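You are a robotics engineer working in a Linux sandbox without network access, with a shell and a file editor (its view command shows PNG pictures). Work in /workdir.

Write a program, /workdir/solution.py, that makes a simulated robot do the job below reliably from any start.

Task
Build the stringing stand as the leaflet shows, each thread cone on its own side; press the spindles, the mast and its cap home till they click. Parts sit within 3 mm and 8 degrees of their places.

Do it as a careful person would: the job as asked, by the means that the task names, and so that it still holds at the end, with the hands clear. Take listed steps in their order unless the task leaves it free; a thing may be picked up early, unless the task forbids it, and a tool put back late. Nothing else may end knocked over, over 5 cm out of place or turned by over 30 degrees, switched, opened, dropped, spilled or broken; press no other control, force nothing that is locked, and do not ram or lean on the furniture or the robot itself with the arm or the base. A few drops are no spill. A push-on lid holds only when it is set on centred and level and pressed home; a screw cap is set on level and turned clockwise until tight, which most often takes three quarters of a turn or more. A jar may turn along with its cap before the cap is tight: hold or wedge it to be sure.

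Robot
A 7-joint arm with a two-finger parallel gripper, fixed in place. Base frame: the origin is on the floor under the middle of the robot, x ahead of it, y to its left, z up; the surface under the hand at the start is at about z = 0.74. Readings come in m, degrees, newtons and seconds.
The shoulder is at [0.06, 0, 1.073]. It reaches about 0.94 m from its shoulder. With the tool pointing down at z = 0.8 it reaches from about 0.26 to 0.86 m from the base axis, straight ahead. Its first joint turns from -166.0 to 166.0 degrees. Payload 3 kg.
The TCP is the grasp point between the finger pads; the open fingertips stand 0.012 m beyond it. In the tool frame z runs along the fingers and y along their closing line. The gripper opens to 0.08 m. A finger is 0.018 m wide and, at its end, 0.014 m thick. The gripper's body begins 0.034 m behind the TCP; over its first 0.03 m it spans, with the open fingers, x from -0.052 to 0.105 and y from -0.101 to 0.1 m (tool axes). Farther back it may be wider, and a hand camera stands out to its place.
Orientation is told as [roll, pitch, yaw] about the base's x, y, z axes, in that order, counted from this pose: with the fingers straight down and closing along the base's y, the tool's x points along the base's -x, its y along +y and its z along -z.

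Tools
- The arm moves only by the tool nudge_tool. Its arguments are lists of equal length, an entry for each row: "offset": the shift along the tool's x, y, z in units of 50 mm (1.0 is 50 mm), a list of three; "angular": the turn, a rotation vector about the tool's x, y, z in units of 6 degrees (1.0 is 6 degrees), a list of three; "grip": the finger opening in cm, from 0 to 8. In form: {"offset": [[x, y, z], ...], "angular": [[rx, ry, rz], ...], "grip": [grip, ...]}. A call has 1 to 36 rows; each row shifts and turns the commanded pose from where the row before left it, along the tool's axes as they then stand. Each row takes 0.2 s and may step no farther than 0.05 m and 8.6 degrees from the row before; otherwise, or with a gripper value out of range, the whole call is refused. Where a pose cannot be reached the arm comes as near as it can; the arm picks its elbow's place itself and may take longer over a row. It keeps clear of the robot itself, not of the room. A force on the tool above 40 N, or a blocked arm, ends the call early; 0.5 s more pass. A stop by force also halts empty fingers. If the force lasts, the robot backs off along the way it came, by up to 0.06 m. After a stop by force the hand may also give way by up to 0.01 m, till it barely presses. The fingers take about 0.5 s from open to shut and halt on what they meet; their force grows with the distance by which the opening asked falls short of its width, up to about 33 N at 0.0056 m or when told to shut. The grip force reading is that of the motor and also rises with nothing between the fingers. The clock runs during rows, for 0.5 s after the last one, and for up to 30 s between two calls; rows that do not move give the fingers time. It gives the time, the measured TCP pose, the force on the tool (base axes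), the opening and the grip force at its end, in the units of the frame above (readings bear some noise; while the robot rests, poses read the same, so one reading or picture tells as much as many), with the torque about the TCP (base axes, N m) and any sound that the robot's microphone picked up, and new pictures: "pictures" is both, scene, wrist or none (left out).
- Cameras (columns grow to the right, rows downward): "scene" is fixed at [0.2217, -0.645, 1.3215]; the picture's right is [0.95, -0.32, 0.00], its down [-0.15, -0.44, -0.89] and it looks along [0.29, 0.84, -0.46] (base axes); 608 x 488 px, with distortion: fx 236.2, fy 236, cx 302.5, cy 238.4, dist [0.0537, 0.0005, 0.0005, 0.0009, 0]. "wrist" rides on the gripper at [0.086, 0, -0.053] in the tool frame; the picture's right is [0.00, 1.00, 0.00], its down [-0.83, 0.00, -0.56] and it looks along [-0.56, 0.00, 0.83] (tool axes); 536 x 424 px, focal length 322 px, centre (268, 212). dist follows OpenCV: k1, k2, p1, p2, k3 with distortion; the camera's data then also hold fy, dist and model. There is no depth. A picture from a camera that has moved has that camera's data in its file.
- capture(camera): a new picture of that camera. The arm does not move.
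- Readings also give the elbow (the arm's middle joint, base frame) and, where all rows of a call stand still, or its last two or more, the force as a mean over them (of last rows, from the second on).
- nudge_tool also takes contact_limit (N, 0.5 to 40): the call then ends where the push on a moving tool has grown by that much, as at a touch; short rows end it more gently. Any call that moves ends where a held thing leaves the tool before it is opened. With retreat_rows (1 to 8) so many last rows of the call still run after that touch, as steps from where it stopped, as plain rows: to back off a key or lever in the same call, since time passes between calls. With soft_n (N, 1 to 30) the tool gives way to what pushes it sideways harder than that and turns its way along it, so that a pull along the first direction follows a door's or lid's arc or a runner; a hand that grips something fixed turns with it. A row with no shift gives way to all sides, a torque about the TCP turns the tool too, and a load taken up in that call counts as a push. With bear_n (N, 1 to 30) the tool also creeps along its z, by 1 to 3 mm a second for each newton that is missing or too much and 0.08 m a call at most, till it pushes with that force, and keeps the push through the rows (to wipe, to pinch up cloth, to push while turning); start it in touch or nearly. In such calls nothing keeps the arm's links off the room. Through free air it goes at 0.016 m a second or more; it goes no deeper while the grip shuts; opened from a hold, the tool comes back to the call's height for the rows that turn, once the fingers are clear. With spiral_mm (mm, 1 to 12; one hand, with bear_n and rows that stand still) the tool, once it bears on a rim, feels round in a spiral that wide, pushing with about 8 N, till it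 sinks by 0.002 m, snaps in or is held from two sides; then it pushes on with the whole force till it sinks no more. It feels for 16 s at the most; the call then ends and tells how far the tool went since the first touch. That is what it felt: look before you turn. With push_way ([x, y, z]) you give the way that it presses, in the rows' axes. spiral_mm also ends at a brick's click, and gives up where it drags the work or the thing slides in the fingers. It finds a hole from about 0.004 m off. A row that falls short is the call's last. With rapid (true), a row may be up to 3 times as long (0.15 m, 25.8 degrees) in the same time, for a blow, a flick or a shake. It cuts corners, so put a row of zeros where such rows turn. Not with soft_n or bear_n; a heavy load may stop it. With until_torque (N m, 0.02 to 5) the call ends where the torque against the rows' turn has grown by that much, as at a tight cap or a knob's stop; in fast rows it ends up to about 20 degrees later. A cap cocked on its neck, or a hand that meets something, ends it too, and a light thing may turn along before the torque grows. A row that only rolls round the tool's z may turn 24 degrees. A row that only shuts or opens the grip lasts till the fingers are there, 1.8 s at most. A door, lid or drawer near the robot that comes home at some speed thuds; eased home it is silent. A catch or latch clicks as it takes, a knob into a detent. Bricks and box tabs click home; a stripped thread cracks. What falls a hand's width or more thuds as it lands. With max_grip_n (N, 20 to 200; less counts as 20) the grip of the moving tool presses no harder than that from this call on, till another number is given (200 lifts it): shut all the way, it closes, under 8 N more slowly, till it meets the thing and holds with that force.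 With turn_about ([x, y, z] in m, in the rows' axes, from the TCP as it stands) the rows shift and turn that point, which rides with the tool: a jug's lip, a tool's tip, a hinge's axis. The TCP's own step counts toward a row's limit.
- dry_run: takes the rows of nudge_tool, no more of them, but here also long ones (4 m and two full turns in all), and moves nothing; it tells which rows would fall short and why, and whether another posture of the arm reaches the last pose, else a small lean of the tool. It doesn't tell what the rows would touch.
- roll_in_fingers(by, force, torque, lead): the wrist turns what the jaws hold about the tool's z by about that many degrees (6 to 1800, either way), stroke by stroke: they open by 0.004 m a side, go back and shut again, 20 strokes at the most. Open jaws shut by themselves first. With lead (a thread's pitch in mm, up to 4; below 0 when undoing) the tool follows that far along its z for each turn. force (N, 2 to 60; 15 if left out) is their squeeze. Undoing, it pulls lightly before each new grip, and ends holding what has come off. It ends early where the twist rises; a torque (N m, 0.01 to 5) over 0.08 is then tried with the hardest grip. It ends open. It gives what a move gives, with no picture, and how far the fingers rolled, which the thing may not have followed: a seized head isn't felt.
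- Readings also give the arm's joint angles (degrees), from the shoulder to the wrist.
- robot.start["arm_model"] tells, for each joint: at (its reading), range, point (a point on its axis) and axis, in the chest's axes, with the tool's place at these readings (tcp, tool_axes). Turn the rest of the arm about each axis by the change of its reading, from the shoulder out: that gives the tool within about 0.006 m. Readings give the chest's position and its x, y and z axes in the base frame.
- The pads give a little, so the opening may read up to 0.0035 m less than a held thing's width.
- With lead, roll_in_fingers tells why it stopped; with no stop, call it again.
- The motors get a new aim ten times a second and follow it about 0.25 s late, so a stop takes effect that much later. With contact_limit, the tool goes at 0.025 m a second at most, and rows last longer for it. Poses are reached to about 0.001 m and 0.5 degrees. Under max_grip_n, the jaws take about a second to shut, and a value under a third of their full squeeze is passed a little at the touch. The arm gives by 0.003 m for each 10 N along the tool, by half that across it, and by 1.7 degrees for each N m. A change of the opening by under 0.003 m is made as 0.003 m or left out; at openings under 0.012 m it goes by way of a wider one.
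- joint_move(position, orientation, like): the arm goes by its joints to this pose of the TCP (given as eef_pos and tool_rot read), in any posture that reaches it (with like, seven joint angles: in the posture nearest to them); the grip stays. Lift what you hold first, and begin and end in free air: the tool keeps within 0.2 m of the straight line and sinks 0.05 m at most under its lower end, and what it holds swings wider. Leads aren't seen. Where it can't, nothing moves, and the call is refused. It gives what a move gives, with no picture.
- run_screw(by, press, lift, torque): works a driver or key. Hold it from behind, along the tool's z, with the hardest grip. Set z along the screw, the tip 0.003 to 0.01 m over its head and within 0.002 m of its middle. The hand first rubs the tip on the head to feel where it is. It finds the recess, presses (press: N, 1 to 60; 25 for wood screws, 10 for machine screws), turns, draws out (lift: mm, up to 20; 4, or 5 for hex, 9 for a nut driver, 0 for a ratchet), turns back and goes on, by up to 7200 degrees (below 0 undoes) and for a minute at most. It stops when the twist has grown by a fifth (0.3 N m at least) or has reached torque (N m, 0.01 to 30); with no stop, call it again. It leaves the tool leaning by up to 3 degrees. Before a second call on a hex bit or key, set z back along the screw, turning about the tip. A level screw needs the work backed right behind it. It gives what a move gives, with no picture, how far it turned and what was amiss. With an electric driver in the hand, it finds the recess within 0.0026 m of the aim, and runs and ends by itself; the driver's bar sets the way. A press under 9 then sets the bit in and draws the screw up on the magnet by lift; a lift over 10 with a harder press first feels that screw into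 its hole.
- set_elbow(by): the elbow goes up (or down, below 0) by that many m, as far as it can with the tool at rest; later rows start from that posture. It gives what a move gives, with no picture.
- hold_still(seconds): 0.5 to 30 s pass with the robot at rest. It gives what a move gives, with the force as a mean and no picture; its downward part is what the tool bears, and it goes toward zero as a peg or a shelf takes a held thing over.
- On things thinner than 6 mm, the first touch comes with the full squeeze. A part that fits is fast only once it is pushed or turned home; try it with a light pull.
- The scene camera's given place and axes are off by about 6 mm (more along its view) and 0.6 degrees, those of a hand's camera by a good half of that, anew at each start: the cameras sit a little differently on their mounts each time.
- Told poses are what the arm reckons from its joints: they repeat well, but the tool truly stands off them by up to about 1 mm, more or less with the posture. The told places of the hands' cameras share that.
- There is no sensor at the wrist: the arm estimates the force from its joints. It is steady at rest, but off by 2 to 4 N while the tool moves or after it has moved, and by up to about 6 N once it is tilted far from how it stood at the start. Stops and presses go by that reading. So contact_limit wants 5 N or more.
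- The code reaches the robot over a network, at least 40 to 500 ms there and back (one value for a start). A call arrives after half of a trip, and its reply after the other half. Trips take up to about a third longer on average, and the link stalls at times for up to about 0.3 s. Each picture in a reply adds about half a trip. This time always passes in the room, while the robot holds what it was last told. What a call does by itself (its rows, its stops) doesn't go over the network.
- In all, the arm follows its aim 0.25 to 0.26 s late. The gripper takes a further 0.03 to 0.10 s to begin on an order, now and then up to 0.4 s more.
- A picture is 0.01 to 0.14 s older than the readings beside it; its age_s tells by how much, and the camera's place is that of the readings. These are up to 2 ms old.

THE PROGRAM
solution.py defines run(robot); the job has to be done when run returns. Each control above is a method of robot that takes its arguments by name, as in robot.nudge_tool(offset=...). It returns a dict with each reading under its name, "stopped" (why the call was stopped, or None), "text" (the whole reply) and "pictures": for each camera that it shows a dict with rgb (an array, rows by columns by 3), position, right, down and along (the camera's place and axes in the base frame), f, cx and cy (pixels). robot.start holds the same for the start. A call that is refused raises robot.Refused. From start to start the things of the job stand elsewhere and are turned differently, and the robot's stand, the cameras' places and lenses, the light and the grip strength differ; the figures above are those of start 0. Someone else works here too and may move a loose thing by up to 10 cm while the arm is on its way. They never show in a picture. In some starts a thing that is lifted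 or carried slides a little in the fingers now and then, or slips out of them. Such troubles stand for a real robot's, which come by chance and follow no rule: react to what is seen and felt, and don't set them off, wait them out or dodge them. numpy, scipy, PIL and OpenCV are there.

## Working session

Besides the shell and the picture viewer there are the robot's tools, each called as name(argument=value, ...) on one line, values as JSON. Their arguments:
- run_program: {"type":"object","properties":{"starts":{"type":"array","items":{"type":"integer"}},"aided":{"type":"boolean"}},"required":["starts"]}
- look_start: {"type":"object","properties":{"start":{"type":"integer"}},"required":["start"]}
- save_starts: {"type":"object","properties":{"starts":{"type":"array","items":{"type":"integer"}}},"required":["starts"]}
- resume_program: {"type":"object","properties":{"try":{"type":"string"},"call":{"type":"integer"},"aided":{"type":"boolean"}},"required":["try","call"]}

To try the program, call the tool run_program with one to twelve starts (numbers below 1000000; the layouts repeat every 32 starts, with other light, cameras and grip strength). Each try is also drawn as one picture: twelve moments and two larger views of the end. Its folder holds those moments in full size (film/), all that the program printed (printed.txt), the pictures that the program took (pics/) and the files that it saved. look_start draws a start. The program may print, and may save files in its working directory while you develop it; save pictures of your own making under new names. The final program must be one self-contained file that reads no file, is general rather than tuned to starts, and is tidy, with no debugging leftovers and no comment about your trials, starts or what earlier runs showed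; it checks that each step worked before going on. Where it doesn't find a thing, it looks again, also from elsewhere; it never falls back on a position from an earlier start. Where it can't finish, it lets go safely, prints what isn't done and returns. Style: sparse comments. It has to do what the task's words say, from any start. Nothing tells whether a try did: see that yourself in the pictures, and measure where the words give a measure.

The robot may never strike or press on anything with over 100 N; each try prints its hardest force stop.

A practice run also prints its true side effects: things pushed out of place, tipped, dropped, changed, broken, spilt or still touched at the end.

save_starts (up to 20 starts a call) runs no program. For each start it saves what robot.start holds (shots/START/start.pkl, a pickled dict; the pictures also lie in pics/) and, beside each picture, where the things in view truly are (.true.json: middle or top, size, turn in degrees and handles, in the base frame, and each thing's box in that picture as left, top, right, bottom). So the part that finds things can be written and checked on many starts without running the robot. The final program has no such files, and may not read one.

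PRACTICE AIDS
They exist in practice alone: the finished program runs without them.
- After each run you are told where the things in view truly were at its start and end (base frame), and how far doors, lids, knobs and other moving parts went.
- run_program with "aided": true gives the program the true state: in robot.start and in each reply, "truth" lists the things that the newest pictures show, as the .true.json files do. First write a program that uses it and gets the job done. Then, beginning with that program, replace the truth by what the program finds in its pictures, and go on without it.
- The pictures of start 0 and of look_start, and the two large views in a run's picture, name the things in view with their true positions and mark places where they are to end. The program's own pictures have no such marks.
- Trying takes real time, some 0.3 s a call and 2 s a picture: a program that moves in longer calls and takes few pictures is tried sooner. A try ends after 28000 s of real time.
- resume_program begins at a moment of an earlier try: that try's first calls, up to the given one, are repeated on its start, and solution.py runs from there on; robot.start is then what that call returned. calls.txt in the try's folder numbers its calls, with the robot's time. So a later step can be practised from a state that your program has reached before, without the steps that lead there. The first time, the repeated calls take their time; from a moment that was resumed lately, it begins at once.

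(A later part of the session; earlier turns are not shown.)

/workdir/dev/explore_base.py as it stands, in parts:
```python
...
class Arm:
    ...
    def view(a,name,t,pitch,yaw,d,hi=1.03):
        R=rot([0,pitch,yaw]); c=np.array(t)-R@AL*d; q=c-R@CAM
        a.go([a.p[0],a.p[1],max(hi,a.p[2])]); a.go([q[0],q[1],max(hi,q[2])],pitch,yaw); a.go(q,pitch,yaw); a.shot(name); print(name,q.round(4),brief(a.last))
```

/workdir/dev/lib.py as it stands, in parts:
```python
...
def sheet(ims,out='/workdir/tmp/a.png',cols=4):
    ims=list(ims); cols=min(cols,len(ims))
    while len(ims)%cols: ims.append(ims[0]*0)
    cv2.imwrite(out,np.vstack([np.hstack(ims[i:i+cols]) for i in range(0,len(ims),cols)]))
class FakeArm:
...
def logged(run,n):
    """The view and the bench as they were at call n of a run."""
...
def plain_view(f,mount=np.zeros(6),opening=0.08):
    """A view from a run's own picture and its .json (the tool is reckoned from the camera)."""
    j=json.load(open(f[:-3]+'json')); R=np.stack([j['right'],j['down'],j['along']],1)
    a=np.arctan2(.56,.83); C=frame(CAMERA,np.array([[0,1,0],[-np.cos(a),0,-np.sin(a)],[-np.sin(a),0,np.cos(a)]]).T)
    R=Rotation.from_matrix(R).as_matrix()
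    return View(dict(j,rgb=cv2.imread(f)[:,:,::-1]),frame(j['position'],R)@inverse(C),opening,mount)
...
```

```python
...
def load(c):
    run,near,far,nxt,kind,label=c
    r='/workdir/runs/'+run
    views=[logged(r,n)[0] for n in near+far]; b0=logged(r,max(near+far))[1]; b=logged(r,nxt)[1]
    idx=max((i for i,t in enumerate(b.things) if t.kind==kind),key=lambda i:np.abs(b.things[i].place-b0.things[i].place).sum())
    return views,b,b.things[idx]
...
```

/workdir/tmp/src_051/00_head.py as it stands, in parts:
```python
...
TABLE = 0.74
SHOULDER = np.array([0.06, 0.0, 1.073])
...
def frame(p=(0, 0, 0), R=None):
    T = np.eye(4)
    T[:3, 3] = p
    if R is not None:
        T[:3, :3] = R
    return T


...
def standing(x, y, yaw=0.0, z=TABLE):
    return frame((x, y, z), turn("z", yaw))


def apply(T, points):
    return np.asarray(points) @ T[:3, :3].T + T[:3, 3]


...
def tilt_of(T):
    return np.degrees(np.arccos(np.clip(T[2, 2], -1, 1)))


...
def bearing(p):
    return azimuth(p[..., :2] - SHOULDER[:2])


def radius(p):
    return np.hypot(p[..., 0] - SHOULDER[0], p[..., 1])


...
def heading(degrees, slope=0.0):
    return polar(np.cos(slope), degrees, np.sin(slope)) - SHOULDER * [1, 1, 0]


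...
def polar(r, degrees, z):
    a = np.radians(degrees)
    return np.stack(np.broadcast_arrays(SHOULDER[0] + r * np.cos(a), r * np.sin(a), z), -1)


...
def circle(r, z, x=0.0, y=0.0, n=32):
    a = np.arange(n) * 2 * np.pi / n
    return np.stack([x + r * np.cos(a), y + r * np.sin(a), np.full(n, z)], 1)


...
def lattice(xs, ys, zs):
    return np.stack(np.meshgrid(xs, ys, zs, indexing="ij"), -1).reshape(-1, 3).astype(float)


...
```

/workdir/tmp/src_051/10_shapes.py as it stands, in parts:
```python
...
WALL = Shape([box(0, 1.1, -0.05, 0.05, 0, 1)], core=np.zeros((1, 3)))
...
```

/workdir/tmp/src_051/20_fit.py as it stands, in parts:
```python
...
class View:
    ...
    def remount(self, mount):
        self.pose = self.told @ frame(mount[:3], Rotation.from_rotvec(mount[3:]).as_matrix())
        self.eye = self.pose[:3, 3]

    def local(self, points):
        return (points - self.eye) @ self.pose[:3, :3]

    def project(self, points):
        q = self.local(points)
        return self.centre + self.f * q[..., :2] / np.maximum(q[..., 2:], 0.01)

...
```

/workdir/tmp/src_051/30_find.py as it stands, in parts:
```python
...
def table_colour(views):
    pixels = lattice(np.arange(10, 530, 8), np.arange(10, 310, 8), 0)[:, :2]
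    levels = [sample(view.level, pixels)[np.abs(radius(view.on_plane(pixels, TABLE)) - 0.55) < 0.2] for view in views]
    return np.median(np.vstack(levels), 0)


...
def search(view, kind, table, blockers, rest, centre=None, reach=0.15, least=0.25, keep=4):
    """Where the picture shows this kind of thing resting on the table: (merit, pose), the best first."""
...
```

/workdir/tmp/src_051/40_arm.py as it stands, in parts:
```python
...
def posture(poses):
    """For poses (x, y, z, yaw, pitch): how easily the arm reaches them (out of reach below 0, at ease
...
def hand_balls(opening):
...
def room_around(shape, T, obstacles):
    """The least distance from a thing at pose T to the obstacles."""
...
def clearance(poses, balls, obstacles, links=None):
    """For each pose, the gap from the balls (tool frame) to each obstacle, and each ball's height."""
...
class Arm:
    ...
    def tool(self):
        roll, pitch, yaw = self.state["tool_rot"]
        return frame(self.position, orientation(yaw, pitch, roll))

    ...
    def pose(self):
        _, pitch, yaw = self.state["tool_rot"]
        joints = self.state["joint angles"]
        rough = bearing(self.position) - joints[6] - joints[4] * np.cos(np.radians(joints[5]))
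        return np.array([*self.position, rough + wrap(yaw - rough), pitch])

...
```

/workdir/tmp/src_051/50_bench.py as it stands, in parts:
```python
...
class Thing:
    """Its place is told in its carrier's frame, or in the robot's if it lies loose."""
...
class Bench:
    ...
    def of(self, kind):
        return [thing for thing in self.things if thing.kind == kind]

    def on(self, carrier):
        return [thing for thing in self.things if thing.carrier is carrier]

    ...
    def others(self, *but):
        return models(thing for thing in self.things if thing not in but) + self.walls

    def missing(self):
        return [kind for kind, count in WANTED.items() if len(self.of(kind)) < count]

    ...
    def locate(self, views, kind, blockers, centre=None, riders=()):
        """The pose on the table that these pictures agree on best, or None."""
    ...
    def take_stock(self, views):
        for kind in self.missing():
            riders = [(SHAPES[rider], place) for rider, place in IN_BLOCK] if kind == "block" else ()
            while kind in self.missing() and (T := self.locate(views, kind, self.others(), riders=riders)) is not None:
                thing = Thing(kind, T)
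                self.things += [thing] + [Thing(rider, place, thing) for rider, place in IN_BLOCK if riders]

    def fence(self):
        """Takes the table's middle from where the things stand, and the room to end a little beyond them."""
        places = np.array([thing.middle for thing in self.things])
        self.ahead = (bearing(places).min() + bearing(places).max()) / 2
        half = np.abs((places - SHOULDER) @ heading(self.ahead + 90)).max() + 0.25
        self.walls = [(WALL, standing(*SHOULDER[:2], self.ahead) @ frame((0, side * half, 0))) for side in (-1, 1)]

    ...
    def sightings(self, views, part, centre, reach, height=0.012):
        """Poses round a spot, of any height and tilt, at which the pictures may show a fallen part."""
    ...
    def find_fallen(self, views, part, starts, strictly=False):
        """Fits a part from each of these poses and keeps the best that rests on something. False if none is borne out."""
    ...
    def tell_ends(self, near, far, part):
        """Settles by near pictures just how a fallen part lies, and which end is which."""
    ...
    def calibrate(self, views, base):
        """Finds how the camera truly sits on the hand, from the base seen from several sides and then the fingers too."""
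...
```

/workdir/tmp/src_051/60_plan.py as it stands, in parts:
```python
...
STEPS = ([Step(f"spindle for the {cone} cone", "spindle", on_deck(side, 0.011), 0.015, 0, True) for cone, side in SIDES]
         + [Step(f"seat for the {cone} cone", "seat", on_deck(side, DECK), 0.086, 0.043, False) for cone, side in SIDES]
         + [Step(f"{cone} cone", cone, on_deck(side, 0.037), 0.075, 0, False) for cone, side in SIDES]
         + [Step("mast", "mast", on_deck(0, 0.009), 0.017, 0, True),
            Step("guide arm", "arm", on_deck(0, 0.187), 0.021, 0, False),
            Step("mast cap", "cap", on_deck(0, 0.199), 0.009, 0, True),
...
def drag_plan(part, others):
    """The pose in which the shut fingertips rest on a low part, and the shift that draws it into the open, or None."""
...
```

run_program(starts=[179,180,181,182,183,184,185,186,187,188,189,190])

```text
start 179: the program ran to its end; ended at 893 s after 335 calls; force stops 0; side effects: none; picture: runs/051_start179/film.png
truly, at the start (base frame, m): stringing stand base middle [0.534, 0.289, 0.753], turned 46.0 degrees; cone seat middle [0.296, 0.687, 0.751], turned -16.0 degrees; lime thread cone middle [0.426, 0.383, 0.798], turned -9.0 degrees; cone seat middle [0.477, 0.541, 0.751], turned 56.0 degrees; violet thread cone middle [0.659, 0.471, 0.798], turned 110.0 degrees; thread guide arm middle [0.665, 0.03, 0.746], turned 94.0 degrees; small bead cup middle [0.534, 0.449, 0.753], turned 49.0 degrees; cone spindle middle [0.696, 0.255, 0.803], turned -46.0 degrees; cone spindle middle [0.734, 0.216, 0.803], turned -46.0 degrees; square mast middle [0.772, 0.176, 0.85], turned -46.0 degrees; mast cap middle [0.799, 0.3, 0.75], turned -22.0 degrees; spindle block middle [0.734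, 0.216, 0.754], turned -46.0 degrees
truly, at the end (base frame, m): stringing stand base middle [0.534, 0.289, 0.753], turned 46.0 degrees; cone seat middle [0.568, 0.354, 0.777], turned -112.0 degrees; lime thread cone middle [0.472, 0.252, 0.835], turned -11.0 degrees; cone seat middle [0.472, 0.253, 0.777], turned 36.0 degrees; violet thread cone middle [0.569, 0.353, 0.835], turned 29.0 degrees; thread guide arm middle [0.52, 0.303, 0.932], turned 46.0 degrees; small bead cup middle [0.559, 0.265, 0.761], turned -113.0 degrees; square mast middle [0.52, 0.303, 0.849], turned 136.0 degrees; mast cap middle [0.52, 0.303, 0.948], turned -171.0 degrees; spindle block middle [0.734, 0.216, 0.754], turned -46.0 degrees
Trying again: mast (it slipped in the fingers)
The stand is built.

start 180: the program ran to its end; ended at 517 s after 253 calls; force stops 0; side effects: none; picture: runs/051_start180/film.png
truly, at the start (base frame, m): stringing stand base middle [0.396, 0.331, 0.753], turned -35.0 degrees; cone seat middle [0.535, 0.583, 0.751], turned 76.0 degrees; lime thread cone middle [0.408, 0.649, 0.798], turned -125.0 degrees; cone seat middle [0.389, 0.811, 0.751], turned 110.0 degrees; violet thread cone middle [0.629, 0.499, 0.798], turned -156.0 degrees; thread guide arm middle [0.68, 0.26, 0.746], turned -58.0 degrees; small bead cup middle [0.259, 0.503, 0.753], turned 164.0 degrees; cone spindle middle [0.669, 0.409, 0.803], turned -35.0 degrees; cone spindle middle [0.714, 0.377, 0.803], turned -35.0 degrees; square mast middle [0.759, 0.345, 0.85], turned -35.0 degrees; mast cap middle [0.797, 0.193, 0.75], turned -15.0 degrees
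truly, at the end (base frame, m): stringing stand base middle [0.396, 0.331, 0.753], turned -35.0 degrees; lime thread cone middle [0.351, 0.389, 0.835], turned 179.0 degrees; violet thread cone middle [0.466, 0.307, 0.835], turned 109.0 degrees; thread guide arm middle [0.408, 0.348, 0.932], turned 144.0 degrees; small bead cup middle [0.376, 0.302, 0.761], turned -16.0 degrees; square mast middle [0.408, 0.347, 0.849], turned -126.0 degrees; mast cap middle [0.408, 0.347, 0.948], turned 10.0 degrees
The stand is built.

start 181: the program ran to its end; ended at 652 s after 265 calls; force stops 0; side effects: none; picture: runs/051_start181/film.png
truly, at the start (base frame, m): stringing stand base middle [0.352, -0.43, 0.753], turned -140.0 degrees; cone seat middle [0.536, -0.372, 0.751], turned -39.0 degrees; lime thread cone middle [0.309, -0.149, 0.798], turned 19.0 degrees; cone seat middle [0.649, -0.2, 0.751], turned 106.0 degrees; violet thread cone middle [0.482, -0.485, 0.798], turned -113.0 degrees; thread guide arm middle [0.12, -0.555, 0.746], turned 48.0 degrees; small bead cup middle [0.561, -0.127, 0.753], turned -81.0 degrees; cone spindle middle [0.295, -0.643, 0.803], turned -158.0 degrees; cone spindle middle [0.244, -0.663, 0.803], turned -158.0 degrees; square mast middle [0.192, -0.683, 0.85], turned -158.0 degrees; mast cap middle [0.22, -0.354, 0.75], turned -46.0 degrees
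truly, at the end (base frame, m): stringing stand base middle [0.352, -0.43, 0.753], turned -140.0 degrees; lime thread cone middle [0.419, -0.401, 0.835], turned 13.0 degrees; cone seat middle [0.419, -0.4, 0.777], turned 94.0 degrees; violet thread cone middle [0.311, -0.49, 0.835], turned 179.0 degrees; thread guide arm middle [0.365, -0.446, 0.932], turned -140.0 degrees; small bead cup middle [0.33, -0.404, 0.761], turned 153.0 degrees; square mast middle [0.365, -0.446, 0.849], turned -140.0 degrees; mast cap middle [0.365, -0.446, 0.948], turned 49.0 degrees
Trying again: guide arm (it is not where it was)
The stand is built.

start 182: the program ran to its end; ended at 1471 s after 513 calls; force stops 0; side effects: none; picture: runs/051_start182/film.png
truly, at the start (base frame, m): stringing stand base middle [0.438, -0.057, 0.753], turned -82.0 degrees; cone seat middle [0.59, 0.162, 0.751], turned 124.0 degrees; lime thread cone middle [0.622, 0.039, 0.798], turned 66.0 degrees; cone seat middle [0.407, 0.147, 0.751], turned 141.0 degrees; violet thread cone middle [0.785, 0.221, 0.798], turned 111.0 degrees; thread guide arm middle [0.56, -0.187, 0.746], turned -91.0 degrees; small bead cup middle [0.686, 0.263, 0.753], turned -77.0 degrees; cone spindle middle [0.659, -0.1, 0.803], turned -76.0 degrees; cone spindle middle [0.672, -0.153, 0.803], turned -76.0 degrees; square mast middle [0.685, -0.207, 0.85], turned -76.0 degrees; mast cap middle [0.619, -0.351, 0.75], turned -142.0 degrees; spindle block middle [0.672, -0.153, 0.754], turned -76.0 degrees
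truly, at the end (base frame, m): stringing stand base middle [0.437, -0.192, 0.753], turned -83.0 degrees; cone seat middle [0.449, -0.12, 0.777], turned 93.0 degrees; lime thread cone middle [0.45, -0.12, 0.835], turned 44.0 degrees; cone seat middle [0.466, -0.259, 0.777], turned 91.0 degrees; violet thread cone middle [0.466, -0.26, 0.835], turned -16.0 degrees; thread guide arm middle [0.457, -0.19, 0.932], turned -83.0 degrees; small bead cup middle [0.686, 0.263, 0.753], turned -77.0 degrees; square mast middle [0.457, -0.189, 0.849], turned -84.0 degrees; mast cap middle [0.806, -0.496, 0.75], turned -153.0 degrees; spindle block middle [0.672, -0.153, 0.754], turned -76.0 degrees
Trying again: lime cone (it slipped in the fingers)
Trying again: mast cap (it slipped in the fingers)
Trying again: mast cap (the hand can't get at it)
Trying again: mast cap (the hand can't get at it)
Trying again: mast cap (the hand can't get at it)
Trying again: mast cap (the hand can't get at it)
Trying again: mast cap (the hand can't get at it)
Trying again: mast cap (the hand can't get at it)
Stopped: the hand can't get at it
Not done: mast cap (the hand can't get at it)
Not done: bead cup (not begun)

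start 183: the program ran to its end; ended at 542 s after 254 calls; force stops 0; side effects: none; picture: runs/051_start183/film.png
truly, at the start (base frame, m): stringing stand base middle [0.658, -0.05, 0.753], turned -100.0 degrees; cone seat middle [0.487, 0.159, 0.751], turned 103.0 degrees; lime thread cone middle [0.576, 0.139, 0.798], turned 177.0 degrees; cone seat middle [0.448, 0.01, 0.751], turned 131.0 degrees; violet thread cone middle [0.486, 0.314, 0.798], turned -139.0 degrees; thread guide arm middle [0.442, -0.167, 0.746], turned -166.0 degrees; small bead cup middle [0.632, 0.333, 0.753], turned 29.0 degrees; cone spindle middle [0.639, -0.275, 0.803], turned -71.0 degrees; cone spindle middle [0.657, -0.327, 0.803], turned -71.0 degrees; square mast middle [0.675, -0.379, 0.85], turned -71.0 degrees; mast cap middle [0.834, -0.344, 0.75], turned -90.0 degrees
truly, at the end (base frame, m): stringing stand base middle [0.658, -0.05, 0.753], turned -100.0 degrees; cone seat middle [0.667, -0.123, 0.777], turned 17.0 degrees; lime thread cone middle [0.692, 0.016, 0.835], turned 164.0 degrees; cone seat middle [0.691, 0.016, 0.777], turned 131.0 degrees; violet thread cone middle [0.666, -0.124, 0.835], turned -163.0 degrees; thread guide arm middle [0.678, -0.053, 0.932], turned -100.0 degrees; small bead cup middle [0.624, -0.044, 0.761], turned -84.0 degrees; square mast middle [0.678, -0.053, 0.849], turned -100.0 degrees; mast cap middle [0.678, -0.053, 0.948], turned -179.0 degrees
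The stand is built.

start 184: the program ran to its end; ended at 832 s after 340 calls; force stops 0; side effects: none; picture: runs/051_start184/film.png
truly, at the start (base frame, m): stringing stand base middle [0.604, -0.127, 0.753], turned -94.0 degrees; cone seat middle [0.364, -0.212, 0.751], turned -39.0 degrees; lime thread cone middle [0.789, 0.122, 0.798], turned -84.0 degrees; cone seat middle [0.536, 0.077, 0.751], turned 84.0 degrees; violet thread cone middle [0.36, -0.068, 0.798], turned -50.0 degrees; thread guide arm middle [0.736, -0.306, 0.746], turned 97.0 degrees; small bead cup middle [0.647, 0.169, 0.753], turned 170.0 degrees; cone spindle middle [0.649, -0.369, 0.803], turned -92.0 degrees; cone spindle middle [0.647, -0.424, 0.803], turned -92.0 degrees; square mast middle [0.645, -0.479, 0.85], turned -92.0 degrees; mast cap middle [0.608, -0.299, 0.75], turned -54.0 degrees
truly, at the end (base frame, m): stringing stand base middle [0.604, -0.127, 0.753], turned -94.0 degrees; lime thread cone middle [0.628, -0.059, 0.835], turned -153.0 degrees; violet thread cone middle [0.618, -0.199, 0.835], turned -75.0 degrees; thread guide arm middle [0.624, -0.128, 0.932], turned -95.0 degrees; small bead cup middle [0.569, -0.124, 0.761], turned -6.0 degrees; square mast middle [0.624, -0.128, 0.849], turned 176.0 degrees; mast cap middle [0.624, -0.128, 0.948], turned 76.0 degrees
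Trying again: mast cap (it slipped in the fingers)
Trying again: bead cup (it slipped in the fingers)
The stand is built.

start 185: the program ran to its end; ended at 589 s after 251 calls; force stops 0; side effects: none; picture: runs/051_start185/film.png
truly, at the start (base frame, m): stringing stand base middle [0.476, 0.445, 0.753], turned -46.0 degrees; cone seat middle [0.189, 0.627, 0.751], turned 5.0 degrees; lime thread cone middle [0.257, 0.53, 0.798], turned -8.0 degrees; cone seat middle [0.158, 0.77, 0.751], turned -153.0 degrees; violet thread cone middle [0.29, 0.718, 0.798], turned 96.0 degrees; thread guide arm middle [0.402, 0.273, 0.746], turned 176.0 degrees; small bead cup middle [0.515, 0.589, 0.753], turned -13.0 degrees; cone spindle middle [0.713, 0.439, 0.803], turned -50.0 degrees; cone spindle middle [0.748, 0.397, 0.803], turned -50.0 degrees; square mast middle [0.784, 0.355, 0.85], turned -50.0 degrees; mast cap middle [0.742, 0.272, 0.75], turned -141.0 degrees
truly, at the end (base frame, m): stringing stand base middle [0.476, 0.445, 0.753], turned -46.0 degrees; lime thread cone middle [0.442, 0.509, 0.835], turned -24.0 degrees; violet thread cone middle [0.541, 0.41, 0.835], turned 21.0 degrees; thread guide arm middle [0.49, 0.459, 0.932], turned -45.0 degrees; small bead cup middle [0.451, 0.42, 0.761], turned -162.0 degrees; square mast middle [0.49, 0.459, 0.849], turned 45.0 degrees; mast cap middle [0.49, 0.459, 0.948], turned -97.0 degrees
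The stand is built.

start 186: the program ran to its end; ended at 623 s after 268 calls; force stops 0; side effects: none; picture: runs/051_start186/film.png
truly, at the start (base frame, m): stringing stand base middle [0.473, 0.46, 0.753], turned -44.0 degrees; cone seat middle [0.514, 0.595, 0.751], turned 100.0 degrees; lime thread cone middle [0.321, 0.729, 0.798], turned -40.0 degrees; cone seat middle [0.359, 0.374, 0.751], turned -143.0 degrees; violet thread cone middle [0.26, 0.566, 0.798], turned 125.0 degrees; thread guide arm middle [0.597, 0.254, 0.746], turned 133.0 degrees; small bead cup middle [0.122, 0.7, 0.753], turned 91.0 degrees; cone spindle middle [0.668, 0.4, 0.803], turned -24.0 degrees; cone spindle middle [0.718, 0.377, 0.803], turned -24.0 degrees; square mast middle [0.768, 0.355, 0.85], turned -24.0 degrees; mast cap middle [0.605, 0.559, 0.75], turned 137.0 degrees
truly, at the end (base frame, m): stringing stand base middle [0.473, 0.46, 0.753], turned -44.0 degrees; lime thread cone middle [0.436, 0.524, 0.835], turned -140.0 degrees; violet thread cone middle [0.537, 0.426, 0.835], turned 126.0 degrees; thread guide arm middle [0.487, 0.474, 0.932], turned -44.0 degrees; small bead cup middle [0.448, 0.435, 0.761], turned -5.0 degrees; square mast middle [0.487, 0.474, 0.849], turned -134.0 degrees; mast cap middle [0.487, 0.474, 0.948], turned -101.0 degrees
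Trying again: seat for the lime cone (it is not where it was)
The stand is built.

start 187: the program ran to its end; ended at 526 s after 254 calls; force stops 0; side effects: none; picture: runs/051_start187/film.png
truly, at the start (base frame, m): stringing stand base middle [0.57, -0.1, 0.753], turned -90.0 degrees; cone seat middle [0.655, 0.078, 0.751], turned 27.0 degrees; lime thread cone middle [0.366, 0.212, 0.798], turned -109.0 degrees; cone seat middle [0.686, -0.011, 0.751], turned -179.0 degrees; violet thread cone middle [0.521, 0.122, 0.798], turned 147.0 degrees; thread guide arm middle [0.392, -0.203, 0.746], turned 57.0 degrees; small bead cup middle [0.676, 0.226, 0.753], turned 155.0 degrees; cone spindle middle [0.613, -0.304, 0.803], turned -106.0 degrees; cone spindle middle [0.598, -0.357, 0.803], turned -106.0 degrees; square mast middle [0.583, -0.41, 0.85], turned -106.0 degrees; mast cap middle [0.648, -0.482, 0.75], turned 8.0 degrees; spindle block middle [0.598, -0.357, 0.754], turned -106.0 degrees
truly, at the end (base frame, m): stringing stand base middle [0.57, -0.1, 0.753], turned -90.0 degrees; cone seat middle [0.59, -0.03, 0.777], turned -2.0 degrees; lime thread cone middle [0.591, -0.029, 0.835], turned -147.0 degrees; cone seat middle [0.59, -0.17, 0.777], turned -171.0 degrees; violet thread cone middle [0.591, -0.171, 0.835], turned 84.0 degrees; thread guide arm middle [0.59, -0.1, 0.932], turned 90.0 degrees; small bead cup middle [0.535, -0.1, 0.761], turned -171.0 degrees; square mast middle [0.59, -0.1, 0.849], turned -90.0 degrees; mast cap middle [0.59, -0.1, 0.948], turned 1.0 degrees
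The stand is built.

start 188: the program ran to its end; ended at 685 s after 329 calls; force stops 0; side effects: none; picture: runs/051_start188/film.png
truly, at the start (base frame, m): stringing stand base middle [0.439, 0.235, 0.753], turned 104.0 degrees; cone seat middle [0.552, 0.704, 0.751], turned 84.0 degrees; lime thread cone middle [0.285, 0.493, 0.798], turned -160.0 degrees; cone seat middle [0.381, 0.664, 0.751], turned -67.0 degrees; violet thread cone middle [0.496, 0.485, 0.798], turned 133.0 degrees; thread guide arm middle [0.771, 0.113, 0.746], turned -129.0 degrees; small bead cup middle [0.19, 0.61, 0.753], turned 151.0 degrees; cone spindle middle [0.642, 0.326, 0.803], turned -40.0 degrees; cone spindle middle [0.685, 0.291, 0.803], turned -40.0 degrees; square mast middle [0.727, 0.256, 0.85], turned -40.0 degrees; mast cap middle [0.715, 0.459, 0.75], turned 103.0 degrees; spindle block middle [0.685, 0.291, 0.754], turned -40.0 degrees
truly, at the end (base frame, m): stringing stand base middle [0.439, 0.235, 0.753], turned 104.0 degrees; lime thread cone middle [0.436, 0.163, 0.835], turned 157.0 degrees; violet thread cone middle [0.402, 0.297, 0.835], turned 126.0 degrees; thread guide arm middle [0.42, 0.23, 0.932], turned -76.0 degrees; small bead cup middle [0.474, 0.243, 0.761], turned 28.0 degrees; square mast middle [0.42, 0.23, 0.849], turned 14.0 degrees; mast cap middle [0.42, 0.23, 0.948], turned 16.0 degrees
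Trying again: mast cap (it is not where it was)
The stand is built.

start 189: the program ran to its end; ended at 564 s after 248 calls; force stops 0; side effects: none; picture: runs/051_start189/film.png
truly, at the start (base frame, m): stringing stand base middle [0.421, -0.227, 0.753], turned -3.0 degrees; cone seat middle [0.593, 0.084, 0.751], turned 137.0 degrees; lime thread cone middle [0.454, 0.106, 0.798], turned -102.0 degrees; cone seat middle [0.465, 0.013, 0.751], turned -118.0 degrees; violet thread cone middle [0.698, -0.113, 0.798], turned 41.0 degrees; thread guide arm middle [0.6, -0.422, 0.746], turned -102.0 degrees; small bead cup middle [0.619, 0.214, 0.753], turned 174.0 degrees; cone spindle middle [0.693, -0.341, 0.803], turned -84.0 degrees; cone spindle middle [0.699, -0.396, 0.803], turned -84.0 degrees; square mast middle [0.704, -0.451, 0.85], turned -84.0 degrees; mast cap middle [0.572, -0.036, 0.75], turned 163.0 degrees
truly, at the end (base frame, m): stringing stand base middle [0.421, -0.227, 0.753], turned -3.0 degrees; lime thread cone middle [0.353, -0.204, 0.835], turned -152.0 degrees; cone seat middle [0.492, -0.211, 0.777], turned -98.0 degrees; violet thread cone middle [0.492, -0.21, 0.835], turned 25.0 degrees; thread guide arm middle [0.422, -0.207, 0.932], turned -2.0 degrees; small bead cup middle [0.419, -0.262, 0.761], turned 14.0 degrees; square mast middle [0.422, -0.207, 0.849], turned 177.0 degrees; mast cap middle [0.422, -0.207, 0.948], turned 143.0 degrees; spindle block middle [0.699, -0.396, 0.754], turned -84.0 degrees
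The stand is built.

start 190: the program ran to its end; ended at 608 s after 281 calls; force stops 0; side effects: none; picture: runs/051_start190/film.png
truly, at the start (base frame, m): stringing stand base middle [0.261, 0.41, 0.753], turned -50.0 degrees; cone seat middle [0.35, 0.524, 0.751], turned 65.0 degrees; lime thread cone middle [0.589, 0.497, 0.798], turned 61.0 degrees; cone seat middle [0.219, 0.795, 0.751], turned -180.0 degrees; violet thread cone middle [0.327, 0.744, 0.798], turned 64.0 degrees; thread guide arm middle [0.539, 0.319, 0.746], turned 127.0 degrees; small bead cup middle [0.469, 0.607, 0.753], turned 45.0 degrees; cone spindle middle [0.642, 0.422, 0.803], turned -58.0 degrees; cone spindle middle [0.671, 0.375, 0.803], turned -58.0 degrees; square mast middle [0.7, 0.328, 0.85], turned -58.0 degrees; mast cap middle [0.8, 0.417, 0.75], turned -8.0 degrees
truly, at the end (base frame, m): stringing stand base middle [0.261, 0.41, 0.753], turned -50.0 degrees; lime thread cone middle [0.232, 0.479, 0.835], turned 46.0 degrees; violet thread cone middle [0.322, 0.37, 0.835], turned -42.0 degrees; thread guide arm middle [0.276, 0.423, 0.932], turned 130.0 degrees; small bead cup middle [0.235, 0.388, 0.761], turned -33.0 degrees; square mast middle [0.277, 0.423, 0.849], turned 40.0 degrees; mast cap middle [0.277, 0.423, 0.948], turned -81.0 degrees
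Trying again: violet cone (it slipped in the fingers)
The stand is built.
```

View /workdir/runs/051_start182/film.png

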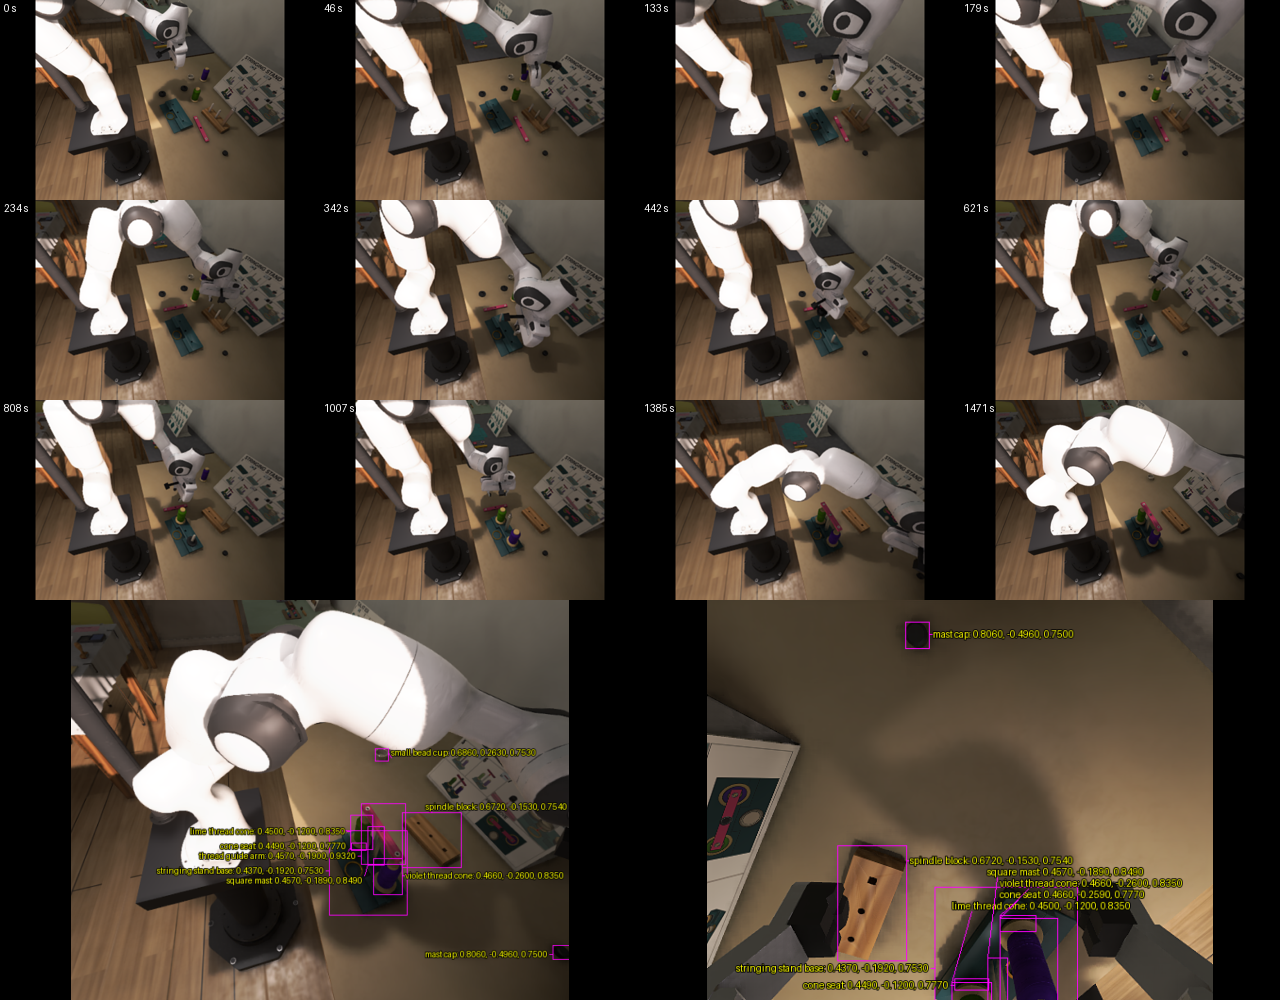

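```bash
cd /workdir && ls runs/051_start182/pics | wc -l; ls runs/051_start182/pics | tail -5; tail -230 runs/051_start182/calls.txt | awk '{printf "%s:%s:%s ", $1,$2,substr($4,1,1)}'
```

```text
320
554_wrist.png
557_wrist.json
557_wrist.png
560_wrist.json
560_wrist.png
284:814.6:n 285:814.7:c 286:820.0:n 287:821.3:n 288:821.4:c 289:835.2:n 290:835.4:c 291:840.9:n 292:841.8:n 293:841.9:c 294:845.4:n 295:846.2:n 296:847.5:n 297:848.9:n 298:854.4:n 299:855.2:n 300:855.3:c 301:859.5:n 302:860.4:n 303:860.5:c 304:865.4:n 305:870.9:n 306:872.1:n 307:874.1:n 308:874.2:c 309:877.3:n 310:877.4:c 311:880.8:n 312:880.9:c 313:885.8:n 314:885.9:c 315:904.4:n 316:905.7:n 317:905.8:c 318:909.3:n 319:910.7:n 320:911.0:c 321:916.3:n 322:917.5:n 323:917.6:c 324:932.6:n 325:932.7:c 326:936.2:n 327:937.0:n 328:937.1:c 329:940.7:n 330:941.6:n 331:942.8:n 332:944.2:n 333:947.4:n 334:950.5:n 335:950.6:c 336:954.9:n 337:955.7:n 338:955.8:c 339:958.8:n 340:959.6:n 341:960.4:n 342:962.3:n 343:964.0:n 344:965.1:n 345:966.1:n 346:967.1:n 347:968.0:n 348:970.0:n 349:972.1:n 350:972.2:c 351:975.4:n 352:975.6:c 353:979.0:n 354:979.1:c 355:983.9:n 356:984.0:c 357:1002.3:n 358:1003.5:n 359:1003.6:c 360:1007.3:n 361:1008.5:n 362:1008.6:c 363:1014.1:n 364:1015.3:n 365:1015.4:c 366:1031.6:n 367:1034.6:n 368:1034.9:c 369:1037.7:n 370:1038.5:n 371:1039.9:n 372:1041.6:n 373:1046.2:n 374:1047.1:n 375:1047.2:c 376:1050.5:n 377:1051.3:n 378:1051.4:c 379:1054.1:n 380:1056.1:n 381:1057.7:n 382:1058.9:n 383:1060.6:n 384:1060.7:c 385:1064.5:n 386:1064.6:c 387:1069.6:n 388:1072.6:n 389:1072.8:c 390:1075.5:n 391:1076.3:n 392:1077.6:n 393:1079.0:n 394:1081.3:n 395:1083.2:n 396:1087.7:n 397:1087.9:c 398:1091.2:n 399:1091.4:c 400:1096.4:n 401:1096.5:c 402:1103.5:n 403:1103.6:c 404:1106.9:n 405:1107.0:c 406:1112.2:n 407:1112.3:c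 408:1121.7:n 409:1123.0:n 410:1123.1:c 411:1129.1:n 412:1130.1:n 413:1130.2:c 414:1138.3:n 415:1139.3:n 416:1139.4:c 417:1152.0:n 418:1158.8:n 419:1158.9:c 420:1162.2:n 421:1162.4:c 422:1167.6:n 423:1167.7:c 424:1175.0:n 425:1176.1:n 426:1176.2:c 427:1182.3:n 428:1183.3:n 429:1183.5:c 430:1191.5:n 431:1192.6:n 432:1192.7:c 433:1206.5:n 434:1212.7:n 435:1212.8:c 436:1216.2:n 437:1216.3:c 438:1221.5:n 439:1221.6:c 440:1229.3:n 441:1230.4:n 442:1230.5:c 443:1236.5:n 444:1237.8:n 445:1238.0:c 446:1245.9:n 447:1246.9:n 448:1247.0:c 449:1258.2:n 450:1264.2:n 451:1264.3:c 452:1267.6:n 453:1267.7:c 454:1272.7:n 455:1272.8:c 456:1280.1:n 457:1281.5:n 458:1281.6:c 459:1287.7:n 460:1288.9:n 461:1289.0:c 462:1296.9:n 463:1298.1:n 464:1298.3:c 465:1308.4:n 466:1314.7:n 467:1314.8:c 468:1318.2:n 469:1318.3:c 470:1323.6:n 471:1323.7:c 472:1332.4:n 473:1333.4:n 474:1333.5:c 475:1339.9:n 476:1341.0:n 477:1341.1:c 478:1349.0:n 479:1350.3:n 480:1350.4:c 481:1362.5:n 482:1368.7:n 483:1368.8:c 484:1372.1:n 485:1372.2:c 486:1377.3:n 487:1377.5:c 488:1385.0:n 489:1386.0:n 490:1386.1:c 491:1392.1:n 492:1393.2:n 493:1393.3:c 494:1401.3:n 495:1402.3:n 496:1402.4:c 497:1413.3:n 498:1420.0:n 499:1420.1:c 500:1423.5:n 501:1423.6:c 502:1428.6:n 503:1428.8:c 504:1436.0:n 505:1437.0:n 506:1437.1:c 507:1443.2:n 508:1444.2:n 509:1444.4:c 510:1452.4:n 511:1453.5:n 512:1453.6:c 513:1470.5:n 
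```

```bash
cd /workdir && cat > dev/t_far2.py <<'E'
exec(open('/workdir/dev/lib.py').read())
import re
run=glob.glob('/workdir/runs/*_start118')+glob.glob('/workdir/runs/030_start150'); print(run)
run=run[-1]
v,b=logged(run,int(re.search(r'fit_near view(\d+) ',open(run+'/log.txt').read()).group(1)))
part=b.of('cap')[0]; part.place=standing(0.806,-0.496); part.fell=True
print(radius(part.pose[:3,3]),bearing(part.pose[:3,3]),b.ahead)
for w in b.walls: print('wall',room_around(part.shape,part.pose,[w]), w[1][:2,3])
print(drag_plan(part,b.others(part)), drag_plan(part,b.others(part)[:-2]))
fs=sorted(glob.glob('/workdir/runs/051_start182/pics/*_wrist.png'))[-6:]
ims=[]
for f in fs:
    v=plain_view(f); im=(255*(v.rgb[:,:,::-1]/255)**.6).astype(np.uint8).copy()
    for y in np.arange(-1.,-.3,.1):
        P=standing(*SHOULDER[:2],b.ahead)
        pts=apply(P,lattice(np.linspace(.3,1.2,60),y,0)); ok=v.local(pts)[:,2]>.05
        for q in v.project(pts[ok]): cv2.circle(im,(int(q[0]),int(q[1])),1,(0,0,255) if abs(y+.6)<.01 else (255,0,0),-1)
    ims.append(im)
sheet(ims,cols=3)
E
OMP_NUM_THREADS=1 python3 dev/t_far2.py
```

```text
['/workdir/runs/025_start118', '/workdir/runs/046_start118', '/workdir/runs/023_start118', '/workdir/runs/028_start118', '/workdir/runs/024_start118', '/workdir/runs/030_start150']
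0.8958415038387092 -33.619113036539154 -4.505700836873745
wall 0.06479288320603296 [ 0.01580166 -0.56087968]
wall 0.9365181650811293 [0.10419834 0.56087968]
(array([  0.80070056,  -0.49215831,   0.77344924, 131.38088696,
        45.        ]), array([-0.02598076,  0.015     ,  0.        ])) (array([  0.80033638,  -0.49257549,   0.77344924, 146.38088696,
        45.        ]), array([-0.02598076,  0.015     ,  0.        ]))
```

View /workdir/tmp/a.png

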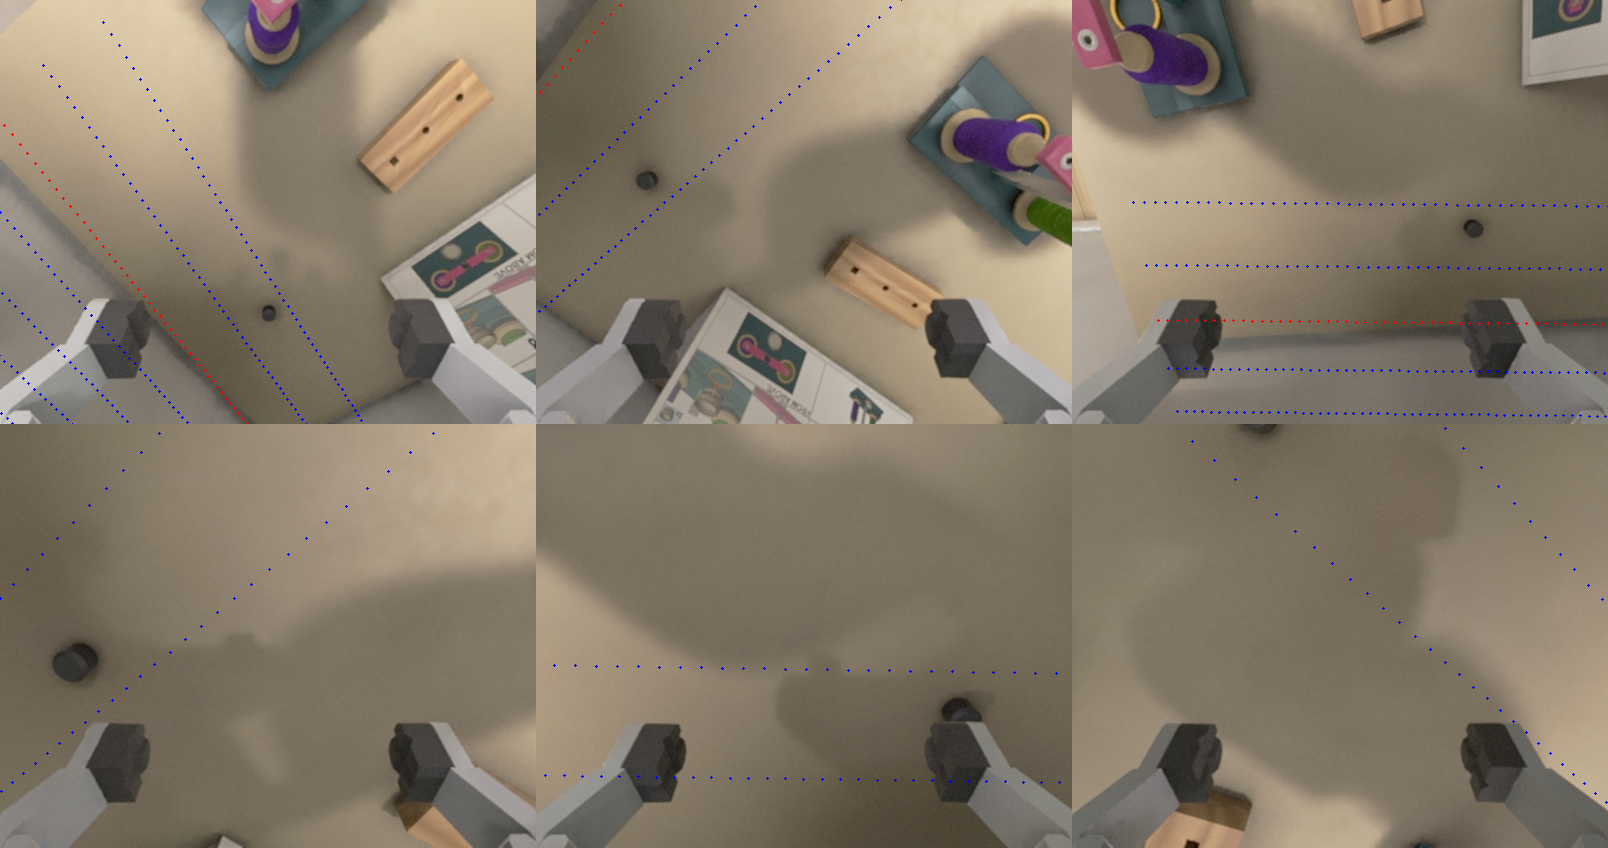

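```bash
cd /workdir && cat > dev/t_far2.py <<'E'
exec(open('/workdir/dev/lib.py').read())
import re
run='/workdir/runs/030_start150'
v,b=logged(run,int(re.search(r'fit_near view(\d+) ',open(run+'/log.txt').read()).group(1)))
part=b.of('cap')[0]; part.fell=True
for dw in (0,.01,.02,.03,-1):
    walls=[(WALL,frame(dw*heading(b.ahead+90))@b.walls[0][1])]
    line=f'{dw}: '
    for r in (.89,.895,.9,.905,.91,.915):
        for dz in (0,-.003):
            part.place=frame(polar(r,-33.6,TABLE+dz)); p=drag_plan(part,b.others(part)[:-2]+walls)
            line+=' %.3f/%g:%s'%(r,dz*1000,p and 'y%.0f'%(p[0][3]+33.6))
    print(line)
# what the program saw
fs=sorted(glob.glob('/workdir/runs/051_start182/pics/*_wrist.png'))[-6:]
views=[plain_view(f) for f in fs]
b.table=table_colour(views[:3]); part.place=standing(.806,-.496)
b.things=[t for t in b.things if t.kind in('leaflet','block','cap','base')]; b.of('base')[0].place=standing(.437,-.192,-83)
print(b.find_fallen(views[:3],part,b.sightings(views[:3],part,part.middle,.18)+[part.pose]),part.middle,radius(part.middle),tilt_of(part.pose))
print(b.tell_ends(views[3:],views[:3],part),part.middle,radius(part.middle),tilt_of(part.pose))
E
OMP_NUM_THREADS=1 python3 dev/t_far2.py
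```

```text
0:  0.890/0:y165 0.890/-3:y165 0.895/0:y165 0.895/-3:y165 0.900/0:y180 0.900/-3:y165 0.905/0:None 0.905/-3:None 0.910/0:None 0.910/-3:None 0.915/0:None 0.915/-3:None
0.01:  0.890/0:y165 0.890/-3:y165 0.895/0:y165 0.895/-3:y165 0.900/0:y165 0.900/-3:y165 0.905/0:None 0.905/-3:None 0.910/0:None 0.910/-3:None 0.915/0:None 0.915/-3:None
0.02:  0.890/0:y165 0.890/-3:y165 0.895/0:y165 0.895/-3:y165 0.900/0:None 0.900/-3:None 0.905/0:None 0.905/-3:None 0.910/0:None 0.910/-3:None 0.915/0:None 0.915/-3:None
0.03:  0.890/0:y150 0.890/-3:y150 0.895/0:y150 0.895/-3:None 0.900/0:None 0.900/-3:None 0.905/0:None 0.905/-3:None 0.910/0:None 0.910/-3:None 0.915/0:None 0.915/-3:None
-1:  0.890/0:y180 0.890/-3:y180 0.895/0:y180 0.895/-3:y180 0.900/0:y180 0.900/-3:y180 0.905/0:None 0.905/-3:None 0.910/0:None 0.910/-3:None 0.915/0:None 0.915/-3:None
True [ 0.81065532 -0.49873653  0.73452995] 0.9012333436270848 1.5855108988233042
True [ 0.80920044 -0.4982119   0.74018455] 0.8997312878911408 8.537736462515939e-07
```

```bash
cd /workdir && cat > dev/t_far2.py <<'E'
exec(open('/workdir/dev/lib.py').read())
import re
fs=sorted(glob.glob('/workdir/runs/051_start182/pics/*_wrist.png')); fs=[f for f in fs if '/000_' not in f]
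V=[plain_view(f) for f in fs[:10]]
for f,v in zip(fs,V): print(f[-13:],v.tool[:3,3].round(3))
a=FakeArm(); b=Bench(a); b.table=table_colour(V[:4])
base=b.locate(V[1:4],'base',[]); print(b.calibrate(V[3:7],base),b.mount)
for v in V: v.remount(b.mount)
b.take_stock(V[1:4]); print(b.missing()); b.fence(); print(b.ahead,b.walls[0][1][:2,3])
part=b.of('cap')[0]; part.fell=True
b.things=[t for t in b.things if t.kind in('leaflet','block','cap','base','cup')]; base=b.of('base')[0]; base.place=standing(.437,-.192,-83)
b.things+=[Thing(st.kind,st.place,base) for st in STEPS[:8]]
pickle.dump(dict(things=[(t.kind,t.place,-1 if t.carrier is None else b.things.index(t.carrier)) for t in b.things],mount=b.mount,table=b.table),open('/workdir/runs/051_start182/v395.pkl','wb'))
print([ (w[1][:3].round(4).tolist()) for w in b.walls])
for k in (6,12,18):
    views=[plain_view(f,b.mount) for f in fs[-k:][:6]]
    part.place=standing(.806,-.496)
    print(b.find_fallen(views[:3],part,b.sightings(views[:3],part,part.middle,.18)+[part.pose]),part.middle,radius(part.middle),tilt_of(part.pose))
    print(b.tell_ends(views[3:],views[:3],part),part.middle,radius(part.middle),tilt_of(part.pose), drag_plan(part,b.others(part)),drag_plan(part,b.others(part)[:-2]))
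E
OMP_NUM_THREADS=1 python3 dev/t_far2.py
```

```text
002_wrist.png [0.537 0.148 1.15 ]
005_wrist.png [ 0.449 -0.277  1.15 ]
007_wrist.png [0.515 0.153 1.15 ]
010_wrist.png [ 0.533 -0.071  1.149]
013_wrist.png [ 0.534 -0.072  1.051]
015_wrist.png [ 0.553 -0.073  1.051]
018_wrist.png [ 0.593 -0.081  1.05 ]
021_wrist.png [ 0.474 -0.063  1.13 ]
025_wrist.png [ 0.469 -0.051  0.812]
036_wrist.png [ 0.446 -0.162  1.131]
True [-4.60910341e-04  2.00046612e-03 -3.49137070e-03 -5.11373606e-03
 -2.56153680e-05  1.92710491e-03]
[]
-4.477272560536653 [ 0.01610739 -0.56055111]
[[[0.9969, 0.0781, 0.0, 0.0161], [-0.0781, 0.9969, 0.0, -0.5606], [0.0, 0.0, 1.0, 0.74]], [[0.9969, 0.0781, 0.0, 0.1039], [-0.0781, 0.9969, 0.0, 0.5606], [0.0, 0.0, 1.0, 0.74]]]
True [ 0.80578677 -0.4963336   0.75029907] 0.8958487311624379 9.226051320408907
True [ 0.80605223 -0.49672271  0.75039444] 0.8962853189897187 0.0 None None
True [ 0.8062414  -0.49709958  0.7493541 ] 0.8966516702233831 7.925115552445326
True [ 0.80586979 -0.49665416  0.75056681] 0.8960954717606019 0.0 None None
True [ 0.80616936 -0.4968463   0.74941731] 0.8964513137542053 7.863774063172678
True [ 0.80591052 -0.4965785   0.75045133] 0.8960874421508124 8.537736462515939e-07 None None
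```

```bash
cd /workdir && cat > dev/t_far3.py <<'E'
exec(open('/workdir/dev/lib.py').read())
d=pickle.load(open('/workdir/runs/051_start182/v395.pkl','rb'))
b=Bench(FakeArm()); b.things=[Thing(k,T) for k,T,c in d['things']]
for t,(k,T,c) in zip(b.things,d['things']): t.carrier=None if c==-1 else b.things[c]
part=b.of('cap')[0]; part.place=standing(.806,-.4966)
p=drag_plan(part,b.others(part,*b.on(b.of('base')[0]))); print(p)
for dy in (-30,-15,0,15,30,45):
  for pitch in (40,45,50):
    pose=p[0]+[0,0,0,dy,pitch-45]; ease,links=posture(pose[None]); gaps=clearance(pose[None],hand_balls(0),b.others(part),links)[0][0]
    print('yaw %.0f'%(pose[3]+33.6),pitch,ease.round(2),[(t.kind,round(g,3)) for t,g in zip([t for t in b.things if t is not part],gaps) if g<.02])
print(links[0].round(3), radius(links[0][:,:3]).round(3))
E
OMP_NUM_THREADS=1 python3 dev/t_far3.py
```

```text
(array([  0.80033704,  -0.49317451,   0.77344924, 146.34894296,
        45.        ]), array([-0.02598076,  0.015     ,  0.        ]))
yaw 150 40 [-0.31] [('arm', np.float64(-0.006))]
yaw 150 45 [-0.17] [('arm', np.float64(-0.015))]
yaw 150 50 [-0.08] [('arm', np.float64(-0.016))]
yaw 165 40 [-0.08] [('arm', np.float64(-0.013))]
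yaw 165 45 [0.02] [('arm', np.float64(-0.012))]
yaw 165 50 [0.05] [('arm', np.float64(-0.016))]
yaw 180 40 [-0.01] [('arm', np.float64(-0.011))]
yaw 180 45 [0.08] [('arm', np.float64(-0.019))]
yaw 180 50 [0.09] [('violet', np.float64(0.011)), ('arm', np.float64(-0.031))]
yaw 195 40 [-0.36] [('arm', np.float64(-0.012))]
yaw 195 45 [-0.75] [('arm', np.float64(-0.012))]
yaw 195 50 [-1.23] [('arm', np.float64(-0.018))]
yaw 210 40 [-1.44] [('arm', np.float64(-0.002))]
yaw 210 45 [-1.73] [('arm', np.float64(-0.011))]
yaw 210 50 [-2.16] [('arm', np.float64(-0.013))]
yaw 225 40 [-2.3] []
yaw 225 45 [-2.54] [('arm', np.float64(0.016))]
yaw 225 50 [-2.81] [('arm', np.float64(0.011))]
[[ 0.645 -0.524  0.907  0.052]
 [ 0.617 -0.442  0.893  0.055]
 [ 0.651 -0.423  0.938  0.055]
 [ 0.582 -0.462  0.848  0.055]
 [ 0.546 -0.386  0.937  0.06 ]
 [ 0.476 -0.331  0.981  0.06 ]] [0.786 0.711 0.727 0.697 0.621 0.532]
```

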